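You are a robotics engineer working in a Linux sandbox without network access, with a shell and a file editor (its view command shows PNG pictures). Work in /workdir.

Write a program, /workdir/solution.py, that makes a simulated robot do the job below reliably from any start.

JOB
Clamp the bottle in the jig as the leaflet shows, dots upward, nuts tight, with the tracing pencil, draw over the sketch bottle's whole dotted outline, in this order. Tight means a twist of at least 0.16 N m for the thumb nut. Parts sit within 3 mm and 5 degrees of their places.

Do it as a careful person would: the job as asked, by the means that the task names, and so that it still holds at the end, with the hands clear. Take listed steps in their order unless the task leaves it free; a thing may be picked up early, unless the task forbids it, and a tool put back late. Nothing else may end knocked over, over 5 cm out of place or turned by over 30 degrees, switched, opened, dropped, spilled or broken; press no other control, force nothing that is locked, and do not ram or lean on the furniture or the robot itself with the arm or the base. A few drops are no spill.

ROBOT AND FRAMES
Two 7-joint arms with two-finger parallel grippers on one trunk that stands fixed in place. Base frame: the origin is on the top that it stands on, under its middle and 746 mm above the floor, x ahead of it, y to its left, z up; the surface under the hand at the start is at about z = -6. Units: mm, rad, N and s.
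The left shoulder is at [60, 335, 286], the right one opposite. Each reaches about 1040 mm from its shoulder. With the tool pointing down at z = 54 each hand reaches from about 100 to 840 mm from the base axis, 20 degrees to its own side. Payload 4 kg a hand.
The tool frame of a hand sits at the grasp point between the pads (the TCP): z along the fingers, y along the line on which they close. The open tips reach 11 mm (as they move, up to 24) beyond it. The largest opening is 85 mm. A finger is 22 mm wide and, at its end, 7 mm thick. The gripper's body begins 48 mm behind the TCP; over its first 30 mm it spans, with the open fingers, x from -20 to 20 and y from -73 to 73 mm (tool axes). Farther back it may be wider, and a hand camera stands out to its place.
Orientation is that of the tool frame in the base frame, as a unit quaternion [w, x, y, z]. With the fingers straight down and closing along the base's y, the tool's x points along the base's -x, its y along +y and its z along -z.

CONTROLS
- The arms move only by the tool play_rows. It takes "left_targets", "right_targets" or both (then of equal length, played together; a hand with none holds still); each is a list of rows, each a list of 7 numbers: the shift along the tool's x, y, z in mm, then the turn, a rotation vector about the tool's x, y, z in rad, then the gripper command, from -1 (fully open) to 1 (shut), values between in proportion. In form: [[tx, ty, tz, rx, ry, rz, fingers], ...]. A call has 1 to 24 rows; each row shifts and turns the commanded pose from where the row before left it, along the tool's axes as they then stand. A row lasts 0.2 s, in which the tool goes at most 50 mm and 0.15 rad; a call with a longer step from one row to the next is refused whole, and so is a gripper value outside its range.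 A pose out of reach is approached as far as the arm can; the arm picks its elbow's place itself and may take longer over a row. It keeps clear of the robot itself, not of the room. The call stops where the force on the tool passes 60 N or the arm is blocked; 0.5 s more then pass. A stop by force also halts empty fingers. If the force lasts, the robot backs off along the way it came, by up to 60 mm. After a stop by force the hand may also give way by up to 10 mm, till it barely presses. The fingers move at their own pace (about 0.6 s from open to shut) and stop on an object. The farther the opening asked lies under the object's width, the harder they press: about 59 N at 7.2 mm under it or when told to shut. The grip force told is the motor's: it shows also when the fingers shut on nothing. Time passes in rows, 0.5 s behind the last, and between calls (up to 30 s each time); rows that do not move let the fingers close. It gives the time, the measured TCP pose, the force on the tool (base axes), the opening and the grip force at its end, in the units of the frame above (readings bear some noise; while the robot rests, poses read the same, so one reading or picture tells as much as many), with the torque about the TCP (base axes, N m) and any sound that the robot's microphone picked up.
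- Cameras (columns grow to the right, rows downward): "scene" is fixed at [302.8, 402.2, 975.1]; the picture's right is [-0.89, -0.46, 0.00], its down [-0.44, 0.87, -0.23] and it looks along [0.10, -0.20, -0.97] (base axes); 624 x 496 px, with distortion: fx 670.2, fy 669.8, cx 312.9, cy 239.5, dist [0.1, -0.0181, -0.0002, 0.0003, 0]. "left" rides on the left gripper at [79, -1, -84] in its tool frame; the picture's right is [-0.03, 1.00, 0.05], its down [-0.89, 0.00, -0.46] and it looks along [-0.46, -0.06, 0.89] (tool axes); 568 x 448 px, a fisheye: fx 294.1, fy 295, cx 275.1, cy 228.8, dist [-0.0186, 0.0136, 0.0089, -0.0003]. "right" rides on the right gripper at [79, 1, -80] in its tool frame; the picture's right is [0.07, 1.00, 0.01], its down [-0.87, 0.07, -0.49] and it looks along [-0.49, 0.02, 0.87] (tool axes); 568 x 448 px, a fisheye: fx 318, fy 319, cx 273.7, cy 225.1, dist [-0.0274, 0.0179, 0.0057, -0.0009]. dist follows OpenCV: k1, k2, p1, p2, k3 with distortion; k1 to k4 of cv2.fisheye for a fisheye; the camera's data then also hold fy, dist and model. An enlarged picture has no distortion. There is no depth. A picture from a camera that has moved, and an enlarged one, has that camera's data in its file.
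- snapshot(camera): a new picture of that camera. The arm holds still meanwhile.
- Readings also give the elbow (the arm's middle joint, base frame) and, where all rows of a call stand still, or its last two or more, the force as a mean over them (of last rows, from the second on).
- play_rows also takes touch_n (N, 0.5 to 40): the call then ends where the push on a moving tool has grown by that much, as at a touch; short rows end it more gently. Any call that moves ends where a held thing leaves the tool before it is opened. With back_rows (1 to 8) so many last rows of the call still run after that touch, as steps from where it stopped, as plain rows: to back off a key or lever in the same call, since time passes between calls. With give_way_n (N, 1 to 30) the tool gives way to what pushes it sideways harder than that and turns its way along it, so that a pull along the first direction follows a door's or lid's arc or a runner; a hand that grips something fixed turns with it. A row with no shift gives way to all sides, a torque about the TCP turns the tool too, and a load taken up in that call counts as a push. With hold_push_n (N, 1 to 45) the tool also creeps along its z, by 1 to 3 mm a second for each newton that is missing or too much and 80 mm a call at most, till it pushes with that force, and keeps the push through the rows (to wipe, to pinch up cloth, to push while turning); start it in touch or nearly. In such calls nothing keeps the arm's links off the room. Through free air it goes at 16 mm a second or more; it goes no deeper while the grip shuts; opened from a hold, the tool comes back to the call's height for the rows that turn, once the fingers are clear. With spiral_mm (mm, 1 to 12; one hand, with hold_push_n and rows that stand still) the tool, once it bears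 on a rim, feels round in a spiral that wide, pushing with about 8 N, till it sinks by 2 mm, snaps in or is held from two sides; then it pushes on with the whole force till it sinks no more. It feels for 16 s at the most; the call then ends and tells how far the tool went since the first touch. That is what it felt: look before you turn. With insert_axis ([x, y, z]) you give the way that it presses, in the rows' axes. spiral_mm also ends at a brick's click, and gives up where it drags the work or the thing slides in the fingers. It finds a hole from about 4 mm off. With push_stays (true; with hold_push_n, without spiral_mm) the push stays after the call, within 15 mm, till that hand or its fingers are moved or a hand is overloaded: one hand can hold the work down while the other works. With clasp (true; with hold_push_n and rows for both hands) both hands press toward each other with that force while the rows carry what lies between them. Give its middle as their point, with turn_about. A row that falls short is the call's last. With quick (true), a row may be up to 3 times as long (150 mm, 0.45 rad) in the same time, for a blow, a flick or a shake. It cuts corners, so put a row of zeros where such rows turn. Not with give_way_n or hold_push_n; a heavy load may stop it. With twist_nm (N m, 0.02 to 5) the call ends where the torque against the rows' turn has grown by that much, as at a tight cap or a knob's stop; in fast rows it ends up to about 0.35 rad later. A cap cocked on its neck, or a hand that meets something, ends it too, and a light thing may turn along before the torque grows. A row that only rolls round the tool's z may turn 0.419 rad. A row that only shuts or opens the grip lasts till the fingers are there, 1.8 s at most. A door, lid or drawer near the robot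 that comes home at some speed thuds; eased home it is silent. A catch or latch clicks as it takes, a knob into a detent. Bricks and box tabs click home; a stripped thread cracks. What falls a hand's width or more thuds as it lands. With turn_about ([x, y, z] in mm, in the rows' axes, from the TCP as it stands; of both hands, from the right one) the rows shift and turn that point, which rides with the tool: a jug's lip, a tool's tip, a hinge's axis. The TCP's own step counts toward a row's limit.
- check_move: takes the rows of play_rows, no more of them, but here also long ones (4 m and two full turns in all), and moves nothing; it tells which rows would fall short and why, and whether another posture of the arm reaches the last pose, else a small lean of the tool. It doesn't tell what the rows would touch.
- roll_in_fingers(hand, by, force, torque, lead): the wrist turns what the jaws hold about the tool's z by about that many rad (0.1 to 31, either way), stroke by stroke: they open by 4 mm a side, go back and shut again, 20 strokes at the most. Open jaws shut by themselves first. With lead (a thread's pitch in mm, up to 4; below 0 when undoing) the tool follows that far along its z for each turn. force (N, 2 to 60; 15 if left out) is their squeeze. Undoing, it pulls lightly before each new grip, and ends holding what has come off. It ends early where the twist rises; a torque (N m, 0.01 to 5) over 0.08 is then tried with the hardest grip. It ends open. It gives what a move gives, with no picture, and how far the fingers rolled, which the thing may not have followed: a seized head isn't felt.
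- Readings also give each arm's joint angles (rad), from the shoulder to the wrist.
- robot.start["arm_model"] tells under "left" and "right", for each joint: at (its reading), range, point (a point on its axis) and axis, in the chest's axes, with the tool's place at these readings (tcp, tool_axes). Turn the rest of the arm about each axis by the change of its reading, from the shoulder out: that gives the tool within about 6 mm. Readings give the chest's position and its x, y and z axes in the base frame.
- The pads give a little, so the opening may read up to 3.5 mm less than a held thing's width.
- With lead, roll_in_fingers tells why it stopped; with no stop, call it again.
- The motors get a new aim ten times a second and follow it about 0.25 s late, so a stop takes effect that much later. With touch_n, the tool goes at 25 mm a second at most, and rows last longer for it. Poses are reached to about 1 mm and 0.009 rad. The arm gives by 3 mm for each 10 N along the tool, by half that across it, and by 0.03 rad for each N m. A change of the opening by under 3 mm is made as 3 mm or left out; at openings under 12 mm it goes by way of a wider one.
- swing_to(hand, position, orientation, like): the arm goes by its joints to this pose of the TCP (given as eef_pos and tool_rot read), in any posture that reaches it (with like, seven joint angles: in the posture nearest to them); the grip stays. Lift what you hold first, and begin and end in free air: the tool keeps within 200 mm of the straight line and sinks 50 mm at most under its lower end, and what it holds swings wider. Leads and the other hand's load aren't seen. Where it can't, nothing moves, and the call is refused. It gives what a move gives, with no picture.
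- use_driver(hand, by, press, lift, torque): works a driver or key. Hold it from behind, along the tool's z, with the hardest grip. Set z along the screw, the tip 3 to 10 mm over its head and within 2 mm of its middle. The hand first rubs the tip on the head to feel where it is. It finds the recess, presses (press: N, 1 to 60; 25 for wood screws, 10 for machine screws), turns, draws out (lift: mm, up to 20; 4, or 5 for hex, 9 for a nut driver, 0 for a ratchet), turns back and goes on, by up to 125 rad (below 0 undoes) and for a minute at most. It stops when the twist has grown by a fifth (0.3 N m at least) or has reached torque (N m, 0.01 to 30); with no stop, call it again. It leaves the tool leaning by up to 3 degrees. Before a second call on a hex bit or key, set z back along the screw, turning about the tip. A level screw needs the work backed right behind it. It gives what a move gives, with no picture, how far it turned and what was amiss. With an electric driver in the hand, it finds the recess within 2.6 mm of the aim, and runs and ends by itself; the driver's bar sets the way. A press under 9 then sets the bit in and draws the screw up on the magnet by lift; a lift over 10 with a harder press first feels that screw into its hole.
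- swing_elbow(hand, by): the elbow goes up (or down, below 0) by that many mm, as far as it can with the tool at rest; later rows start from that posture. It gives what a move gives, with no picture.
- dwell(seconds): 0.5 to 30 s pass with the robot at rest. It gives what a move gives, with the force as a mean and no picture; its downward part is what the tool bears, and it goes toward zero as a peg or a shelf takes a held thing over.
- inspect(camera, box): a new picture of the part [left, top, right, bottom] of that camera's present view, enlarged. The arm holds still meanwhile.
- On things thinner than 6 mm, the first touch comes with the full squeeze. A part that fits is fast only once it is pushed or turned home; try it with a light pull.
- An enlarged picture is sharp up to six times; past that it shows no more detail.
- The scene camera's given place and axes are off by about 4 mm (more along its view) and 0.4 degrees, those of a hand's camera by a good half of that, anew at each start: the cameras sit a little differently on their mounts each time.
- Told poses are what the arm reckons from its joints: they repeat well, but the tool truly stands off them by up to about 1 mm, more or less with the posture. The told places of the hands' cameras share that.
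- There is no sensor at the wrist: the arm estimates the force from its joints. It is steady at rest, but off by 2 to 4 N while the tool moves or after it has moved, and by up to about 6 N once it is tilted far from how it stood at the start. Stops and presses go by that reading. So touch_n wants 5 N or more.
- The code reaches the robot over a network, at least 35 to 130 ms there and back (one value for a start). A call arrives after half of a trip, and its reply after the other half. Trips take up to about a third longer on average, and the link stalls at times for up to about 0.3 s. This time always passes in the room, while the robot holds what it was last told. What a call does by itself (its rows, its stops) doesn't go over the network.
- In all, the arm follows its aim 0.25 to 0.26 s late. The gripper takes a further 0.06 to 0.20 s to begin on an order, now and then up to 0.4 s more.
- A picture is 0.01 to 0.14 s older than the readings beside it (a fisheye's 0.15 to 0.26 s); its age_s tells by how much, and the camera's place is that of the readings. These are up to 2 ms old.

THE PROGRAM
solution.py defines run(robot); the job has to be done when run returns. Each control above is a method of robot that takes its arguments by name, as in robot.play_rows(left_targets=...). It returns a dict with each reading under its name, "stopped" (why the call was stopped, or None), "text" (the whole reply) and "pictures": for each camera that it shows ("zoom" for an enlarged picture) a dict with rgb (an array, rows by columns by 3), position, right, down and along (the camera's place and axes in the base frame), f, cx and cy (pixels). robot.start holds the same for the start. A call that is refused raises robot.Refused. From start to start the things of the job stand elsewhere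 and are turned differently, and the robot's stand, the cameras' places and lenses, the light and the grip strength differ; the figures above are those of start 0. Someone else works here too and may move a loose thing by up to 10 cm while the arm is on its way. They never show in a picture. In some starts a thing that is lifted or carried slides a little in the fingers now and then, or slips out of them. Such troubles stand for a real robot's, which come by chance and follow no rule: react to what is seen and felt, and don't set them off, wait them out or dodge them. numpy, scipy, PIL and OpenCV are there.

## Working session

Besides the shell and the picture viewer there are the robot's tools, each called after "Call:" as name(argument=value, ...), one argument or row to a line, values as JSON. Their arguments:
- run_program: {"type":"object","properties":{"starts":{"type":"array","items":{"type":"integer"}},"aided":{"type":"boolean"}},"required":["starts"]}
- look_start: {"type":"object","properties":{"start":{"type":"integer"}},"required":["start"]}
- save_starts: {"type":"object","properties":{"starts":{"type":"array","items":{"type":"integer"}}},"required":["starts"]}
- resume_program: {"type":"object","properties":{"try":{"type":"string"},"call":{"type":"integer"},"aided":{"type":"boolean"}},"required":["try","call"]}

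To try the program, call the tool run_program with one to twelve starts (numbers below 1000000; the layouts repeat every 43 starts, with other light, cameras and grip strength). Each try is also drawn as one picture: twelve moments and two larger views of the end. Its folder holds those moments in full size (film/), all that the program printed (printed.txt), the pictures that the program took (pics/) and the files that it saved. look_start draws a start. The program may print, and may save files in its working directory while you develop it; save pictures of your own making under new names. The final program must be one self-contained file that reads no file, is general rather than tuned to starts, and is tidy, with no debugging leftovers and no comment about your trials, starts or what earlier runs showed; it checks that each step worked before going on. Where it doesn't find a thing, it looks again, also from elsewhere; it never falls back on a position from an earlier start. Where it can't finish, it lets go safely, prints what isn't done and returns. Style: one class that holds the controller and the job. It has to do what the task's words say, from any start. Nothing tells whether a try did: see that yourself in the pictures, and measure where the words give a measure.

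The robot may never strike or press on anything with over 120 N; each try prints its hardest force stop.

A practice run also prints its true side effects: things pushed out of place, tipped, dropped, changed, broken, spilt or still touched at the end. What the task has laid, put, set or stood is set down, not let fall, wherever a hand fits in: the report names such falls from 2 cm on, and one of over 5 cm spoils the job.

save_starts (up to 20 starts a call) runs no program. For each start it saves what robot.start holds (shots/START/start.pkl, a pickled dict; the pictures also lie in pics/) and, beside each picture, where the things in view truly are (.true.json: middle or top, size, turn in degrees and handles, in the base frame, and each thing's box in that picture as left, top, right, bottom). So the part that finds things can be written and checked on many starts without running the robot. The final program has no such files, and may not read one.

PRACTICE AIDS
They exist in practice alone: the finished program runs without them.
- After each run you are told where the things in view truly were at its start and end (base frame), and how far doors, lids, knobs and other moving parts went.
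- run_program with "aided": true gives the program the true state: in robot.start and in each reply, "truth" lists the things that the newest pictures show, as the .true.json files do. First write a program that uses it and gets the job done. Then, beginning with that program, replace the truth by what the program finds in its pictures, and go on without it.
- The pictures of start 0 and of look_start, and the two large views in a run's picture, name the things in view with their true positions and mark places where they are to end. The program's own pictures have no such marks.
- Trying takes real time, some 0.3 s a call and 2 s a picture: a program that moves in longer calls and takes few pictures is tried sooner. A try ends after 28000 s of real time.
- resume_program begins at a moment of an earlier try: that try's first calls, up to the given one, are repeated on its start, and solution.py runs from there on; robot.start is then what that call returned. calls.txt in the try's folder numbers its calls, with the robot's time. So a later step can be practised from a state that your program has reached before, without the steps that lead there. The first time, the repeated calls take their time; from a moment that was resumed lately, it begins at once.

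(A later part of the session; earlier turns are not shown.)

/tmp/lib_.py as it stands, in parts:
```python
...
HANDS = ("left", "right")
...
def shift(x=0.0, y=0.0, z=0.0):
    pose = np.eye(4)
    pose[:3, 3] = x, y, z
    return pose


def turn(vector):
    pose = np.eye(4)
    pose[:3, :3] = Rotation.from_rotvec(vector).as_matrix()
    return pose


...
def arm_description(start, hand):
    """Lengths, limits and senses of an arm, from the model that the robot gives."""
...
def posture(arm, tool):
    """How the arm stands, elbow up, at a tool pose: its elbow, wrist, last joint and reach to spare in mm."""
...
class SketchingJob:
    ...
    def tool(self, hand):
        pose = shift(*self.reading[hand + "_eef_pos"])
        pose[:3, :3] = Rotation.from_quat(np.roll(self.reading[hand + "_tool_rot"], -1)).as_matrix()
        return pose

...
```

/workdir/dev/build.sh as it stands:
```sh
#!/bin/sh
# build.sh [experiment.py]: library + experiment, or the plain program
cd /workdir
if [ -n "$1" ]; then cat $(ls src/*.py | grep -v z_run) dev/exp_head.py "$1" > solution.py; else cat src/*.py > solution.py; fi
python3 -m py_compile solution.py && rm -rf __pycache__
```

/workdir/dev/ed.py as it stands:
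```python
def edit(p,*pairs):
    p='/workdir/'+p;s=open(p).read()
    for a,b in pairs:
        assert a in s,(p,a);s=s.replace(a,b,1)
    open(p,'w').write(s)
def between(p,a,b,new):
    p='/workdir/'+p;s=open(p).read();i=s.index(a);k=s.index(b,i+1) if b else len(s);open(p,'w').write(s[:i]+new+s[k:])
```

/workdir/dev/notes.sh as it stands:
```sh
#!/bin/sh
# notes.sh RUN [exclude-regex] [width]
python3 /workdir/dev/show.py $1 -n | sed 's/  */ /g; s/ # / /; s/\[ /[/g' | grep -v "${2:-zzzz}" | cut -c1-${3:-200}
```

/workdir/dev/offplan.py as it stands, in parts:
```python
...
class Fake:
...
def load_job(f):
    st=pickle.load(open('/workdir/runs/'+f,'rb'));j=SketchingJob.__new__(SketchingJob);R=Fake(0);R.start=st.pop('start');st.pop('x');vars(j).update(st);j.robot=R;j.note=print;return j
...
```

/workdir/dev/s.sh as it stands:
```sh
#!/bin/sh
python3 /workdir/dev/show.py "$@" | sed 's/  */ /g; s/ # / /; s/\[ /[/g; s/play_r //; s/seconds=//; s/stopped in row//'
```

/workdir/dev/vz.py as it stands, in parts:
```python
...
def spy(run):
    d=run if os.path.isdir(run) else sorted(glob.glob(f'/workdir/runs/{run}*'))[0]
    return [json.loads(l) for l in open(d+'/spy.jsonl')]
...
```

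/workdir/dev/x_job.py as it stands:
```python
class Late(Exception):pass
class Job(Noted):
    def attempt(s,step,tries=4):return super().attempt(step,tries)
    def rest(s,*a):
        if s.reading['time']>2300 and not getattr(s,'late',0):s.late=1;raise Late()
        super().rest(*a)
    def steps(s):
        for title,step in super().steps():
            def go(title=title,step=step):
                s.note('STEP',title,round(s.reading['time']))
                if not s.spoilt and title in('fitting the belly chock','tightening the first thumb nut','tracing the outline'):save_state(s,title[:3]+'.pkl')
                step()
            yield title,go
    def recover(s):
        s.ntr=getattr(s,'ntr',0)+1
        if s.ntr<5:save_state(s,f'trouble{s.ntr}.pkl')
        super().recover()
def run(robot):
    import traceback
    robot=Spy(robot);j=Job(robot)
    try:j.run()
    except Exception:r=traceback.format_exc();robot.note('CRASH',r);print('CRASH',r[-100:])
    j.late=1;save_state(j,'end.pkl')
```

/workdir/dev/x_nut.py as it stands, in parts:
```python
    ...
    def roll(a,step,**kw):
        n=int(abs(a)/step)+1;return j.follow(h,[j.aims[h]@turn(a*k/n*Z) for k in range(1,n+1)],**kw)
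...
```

```bash
cd /workdir/dev; export OMP_NUM_THREADS=1; python3 - <<'EOF'
from offplan import *
import json,glob
def show(tag,st):
    for h in HANDS:
        a=arm_description(st,h);T=shift(*st[h+'_eef_pos']);T[:3,:3]=Rotation.from_quat(np.roll(st[h+'_tool_rot'],-1)).as_matrix()
        p=posture(a,T);q=st[h+'_joint angles']
        if abs(q[6]-p['roll'])>.5 or max(abs(q[6]),abs(p['roll']))>2.85 or abs(q[2])>1:print(tag,h,np.round(q,2),'%.2f'%p['roll'],(p['elbow']-st[h+'_elbow']).round(),T[:3,3])
for i in range(43):show(i,Fake(i).start)
j=load_job('040_start303/end.pkl');show(303,j.robot.start);print(j.arms['left']['limits'])
from PIL import Image
for f,(x,y) in(('046_right',(365,182)),('169_right',(312,170)),('238_left',(408,170))):
    im=np.array(Image.open(f'/workdir/runs/040_start303/pics/{f}.png'))[...,:3];c=np.median(im[y-2:y+3,x-2:x+3].reshape(-1,3),0);print(f,c,-np.diff(np.log(c+5)))
EOF
./notes.sh 040_start309 | awk '$1>345 && $1<420' | grep -v "sight" | cut -c1-140; ./s.sh 040_start309 356 364 | cut -c1-130; ./notes.sh 040_start337 | awk '$1>425 && $1<460' | grep -v "sight"| cut -c1-140
```

```text
1 right [-0.84  0.64 -1.54  1.6   0.64  1.52  2.42] 3.10 [-71. 194.  70.] [ 447.3 -309.2  308.4]
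2 right [ 1.03  0.48  1.61  1.84 -0.49  1.35 -2.44] -3.05 [ -51. -171.   46.] [ 410.8 -355.7  273.4]
6 right [-0.52  0.74 -1.14  1.38  0.67  1.44  2.54] 3.09 [-44. 161.  58.] [ 551.8 -297.5  252.9]
9 right [ 0.47  0.7   1.12  1.4  -0.62  1.43 -2.5 ] -3.00 [ -45. -143.   48.] [ 561.4 -396.7  248.2]
13 left [ 0.44  0.45  1.    1.61 -0.39  1.3  -2.52] -2.90 [-38. 104.  21.] [483.9 425.9 264.6]
14 left [-0.33  0.56 -0.93  1.53  0.46  1.28  2.48] 2.91 [ -48. -118.   29.] [498.1 217.1 250.5]
16 left [-0.5   0.46 -1.    1.53  0.39  1.37  2.6 ] 2.99 [ -37. -114.   23.] [477.1 260.5 295.2]
17 left [ 0.16  0.29  0.53  1.64 -0.15  1.26 -2.74] -2.89 [-12.  39.   3.] [459.9 425.9 281.4]
20 right [ 2.05 -0.53  1.25  1.74  0.5   1.58  2.3 ] 2.98 [-100.  182.   56.] [ 370.3 -273.4  348.4]
21 right [-0.58  0.55 -1.27  1.44  0.52  1.53  2.48] 2.99 [-62. 145.  43.] [ 478.2 -258.2  328.5]
22 right [ 0.53  0.27  1.13  1.56 -0.25  1.46 -2.53] -2.80 [-36. -77.  11.] [ 428.2 -450.7  345.2]
23 left [-0.32  0.16 -0.7   1.66  0.11  1.36  2.74] 2.87 [-13. -39.   2.] [398.9 229.1 327.5]
29 left [-1.88 -0.71 -1.04  1.58 -0.64  1.9  -2.4 ] 2.92 [-82. 269. 106.] [362.4 258.4 389.9]
29 right [ 0.71  0.54  1.14  1.64 -0.51  1.29 -2.62] -3.11 [ -24. -141.   36.] [ 498.7 -334.9  244.2]
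30 right [ 0.9   0.41  1.61  1.78 -0.42  1.39 -2.34] -2.86 [ -71. -141.   35.] [ 397.9 -419.4  301.1]
32 right [ 0.6   0.52  1.17  1.7  -0.5   1.26 -2.46] -2.95 [ -46. -136.   34.] [ 477.4 -402.6  241. ]
39 right [ 0.82  0.37  1.54  1.71 -0.38  1.43 -2.37] -2.83 [ -65. -125.   28.] [ 404.6 -433.   318.8]
41 right [-0.4   0.57 -1.09  1.44  0.51  1.42  2.44] 2.91 [-61. 131.  38.] [ 497.7 -218.7  290.8]
303 right [-0.66  0.58 -1.1   1.53  0.52  1.35  2.65] -3.13 [-27. 146.  40.] [ 502.2 -324.5  266.4]
[3.05 2.2  3.05 2.53 3.05 2.04 3.05]
046_right [153.  93.  83.] [0.48 0.11]
169_right [143.  89.  80.] [0.45 0.1 ]
238_left [134.  46.  34.] [1.   0.27]
346 saved tig.pkl
346 screw right 23.25 9 [69.31 -9.86 108.79]
356 nut 0.9677819431939294 [-65.01 37.02 90.77]
364 TROUBLE the work can't be held still
365 saved trouble1.pkl
367 STEP tightening the first thumb nut 512
367 screw right 15.149999999999999 9 [69.31 -9.86 108.79]
374 nut 0.33094265481213575 [-65. 37. 88.59]
374 TROUBLE the first thumb nut isn't seen on its stud
375 saved trouble2.pkl
376 STEP tightening the first thumb nut 521
376 screw left 7.879999999999999 9 [77.58 1.49 111.33]
401 nut 0.11675270427355953 [-65. 37. 88.36]
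401 TROUBLE the first thumb nut isn't seen on its stud
402 saved trouble3.pkl
403 STEP tightening the first thumb nut 563
403 screw right 6.470277510303241 9 [75. -8.46 111.51]
356 nut 0.9677819431939294 [-65.01 37.02 90.77]
357 r t478.2 [451.4,-248.1,181.4] F[0.7,1.8,-2.6] o36.5/0
358 r touch_n=10.0 t481.4 [449.6,-247.8,129.3] F[0.0,2.7,-1.8] o36.5/0
359 r touch_n=10.0 t483.3 [450.5,-247.6,108.2] F[-1.3,2.2,-1.4] o36.5/0
360 r t484.1 [450.3,-247.5,108.2] F[-1.2,2.2,-1.3] o36.5/0
361 dwell r 0.5 t485.2 [450.4,-247.5,108.2] F[-1.2,2.2,-1.3] o36.5/0
362 r t487.7 [450.7,-246.6,108.2] F[0.2,1.1,-1.3] o36.5/0
363 swing_ r by=48.02849591174322 t488.8 [450.9,-246.8,108.1] F[0.5,0.9,-1.4] o36.5/0 {'right hand out of reach, approached as far
364 l t490.1 [-80.9,523.7,377.1] F[-0.3,1.0,0.0] o0.0/29
364 TROUBLE the work can't be held still
440 nut 0.2994448385611158 [-65. 37. 92.33]
440 TROUBLE the first thumb nut isn't seen on its stud
441 saved trouble2.pkl
442 STEP tightening the first thumb nut 526
442 screw left 19.979999999999997 9 [74.3 0. 112.89]
450 nut 0.7503839182680963 [-65.01 37.03 89.05]
```

```bash
cd /workdir/dev; export OMP_NUM_THREADS=1; cat why.py; ./notes.sh 040_start309 zzz 700 | grep -A3 -E "^[0-9]+ (twists|run down|hold|idle)" | grep -vE "sight|nut |STEP|saved|^--" | head -16; python3 - <<'EOF'
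from offplan import *
import json
L={l['n']:l for l in map(json.loads,open('/workdir/runs/040_start337/spy.jsonl')) if 'r' in l and 'left_eef_pos' in l['r']}
j=load_job('040_start337/trouble3.pkl')
for n in(721,722,723,724):
    j.reading=L[n-1]['r'];T=j.tool('left')
    for r in L[n]['kw']['left_targets']:T=T@shift(*r[:3])@turn(r[3:6])
    j.reading=L[n]['r'];print(n,(j.tool('left')-T)[:3,3])
EOF
```

```text
from kin import *
def rooms(j,hand,tool,alone=True):
    arm,kit=j.arms[hand],j.kit_spheres();nb=j.other_arm(hand)[:1 if alone else None];name,ih=j.held.get(hand,(None,None));st=posture(arm,tool)
    return np.array([clearance(arm,tool,j.opening(hand),kit),solid_clearance(SHAPES[name]['solids'],tool@ih,np.vstack([kit,nb])) if name else 80,25+j.wall_room(st),spheres_gap(arm_spheres(arm,tool,st['elbow']),nb)-8,10*st['spare'],500*(arm['limits'][6]-abs(st['roll']))]).round()
class Why(Blind):
    def route(s,h,g,alone=False,**k):
        t=time.time();w=super().route(h,g,alone,**k)
        if not w and not k:print('NOWAY',h,'alone' if alone else 'both','start',rooms(s,h,s.aims[h],alone),'goal',rooms(s,h,g,alone),g[:3,3],'%.1fs'%(time.time()-t))
        return w
    def dump(s):pass
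def blind(f,cls=Why):
    st=pickle.load(open('/workdir/runs/'+f,'rb'));R=Kin(0);R.start=st.pop('start');st.pop('x');j=R.j=cls.__new__(cls);vars(j).update(st);j.robot=R
    R.r=dict(j.reading);R.r['stopped']=None;j.log=[];j.info=[];j.step='x';return j
if __name__=='__main__':
    j=blind('039_start276/trouble1.pkl');print(j.attempt(lambda:j.turn_bottle(1,.06),2),j.log,j.robot.worst)
    j=blind('039_start294/trouble1.pkl');print(j.attempt(lambda:j.mount(BOTTLE),2),j.log,j.robot.worst)
452 hold [-2.4 2.8 17.6] [1.38 -1.97 -4.38] 0.0
508 run down 0.9109758981087963 0
521 idle [[1.5 1.42 1.33 1.25 1.18 1.09 1.01 0.93 0.84 0.78 0.7 0.61]
 [0.01 -0.01 0.05 0.1 0.01 0.06 0.01 0.01 0.01 0.04 0.07 -0.05]]
586 twists [0. -0.01 -0.17 -0.14 -0.05 -0.07 0. -0.08 -0.11 -0.08 -0.03 0.07 0.02 -0. 0.03 -0.04 0.05 0.04 0.04 -0.01 0.02 0.01 0.05 0.12 -0.01 0.04 0.06 0.08 0.15 -0.02 0.09 0.04 0.05
 -0.01 0. 0.27 0.13 0.15 0.16 0.05 0.17 0.13 0.37 0.29 0.28 0.06 0. 0.29 0.34 0.48]
599 tight 0.21844155846800706 -0.5715090803962113
635 hold [-3.5 2. 17.3] [-0.23 -0.89 -4.06] 0.0
679 run down 2.0779491005675568 0
692 idle [[0.63 0.55 0.47 0.38 0.33 0.24 0.16 0.08 0.01 -0.08 -0.16 -0.24]
 [-0.07 -0.07 -0.07 -0.05 -0.07 -0.01 0. -0.08 0.03 0.09 0.01 -0.04]]
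850 twists [-0.01 0.02 0.03 0.07 0.06 0.01 0.1 0.11 0.05 -0.07 -0.03 0.04 0.13 0.17 0.19 0.14 0.23 0.15 0.1 0.17 0.05 -0.03 0.05 0.07 0. 0.1 0.11 -0.02 -0.02 0.08 0.07 0.09 -0.04
 0.02 -0.04 0.03 0.03 0.04 0.05 0.02 0.11 0.13 0.05 0.13 -0.06 -0.11 -0.09 0.06 0.08 0. 0.01 0.09 0.1 -0.04 0.03 0.07 -0.03 -0.14 -0.04 -0.01 0.05 0.13 0.16 0.01 -0.02 -0.03
 -0.05 0.02 0.03 -0.02 0.02 0.08 -0.02 0.04 0.09 -0.04 0.04 0.07 0.03 0.03 -0.04 -0.16 -0. -0.01 0.16 0.14 0.09 0.03 0.03 -0.09 -0.1 0.1 -0. -0.05 -0.13 -0.09 0.06 0.04 0.15
 0.15 0.03 0.01 0.01 0.04 0. -0.07 -0.03 0.06 0.05 0.02 0.06 0.04 0.02 0.18 -0.03 0.2 0.17 0.02 -0. 0.19 0.06 0.28 0.47 0.33 0.34]
928 hold [-0.4 1.1 1.1] [-0.14 -0.09 0.24] 47.3
721 [-0.21 -0.23  0.27]
722 [ 0.55 -0.85  1.25]
723 [-0.06  0.09 -0.43]
724 [ 0.51  0.6  -0.64]
```

```bash
cd /workdir && wc -l src/* && cat build.sh && cat dev/x_job.py && cat dev/ed.py
```

```text
   142 src/a_geometry.py
   324 src/b_shapes.py
   140 src/c_fit.py
   128 src/d0_spot.py
   120 src/d1_dots.py
   229 src/e_arm.py
   138 src/f_robot.py
   306 src/g_plan.py
   117 src/h_look.py
   112 src/h_search.py
   322 src/i_job.py
   260 src/j_draw.py
    69 src/k_steps.py
     4 src/z_run.py
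  2411 totalcat: build.sh: No such file or directory
```

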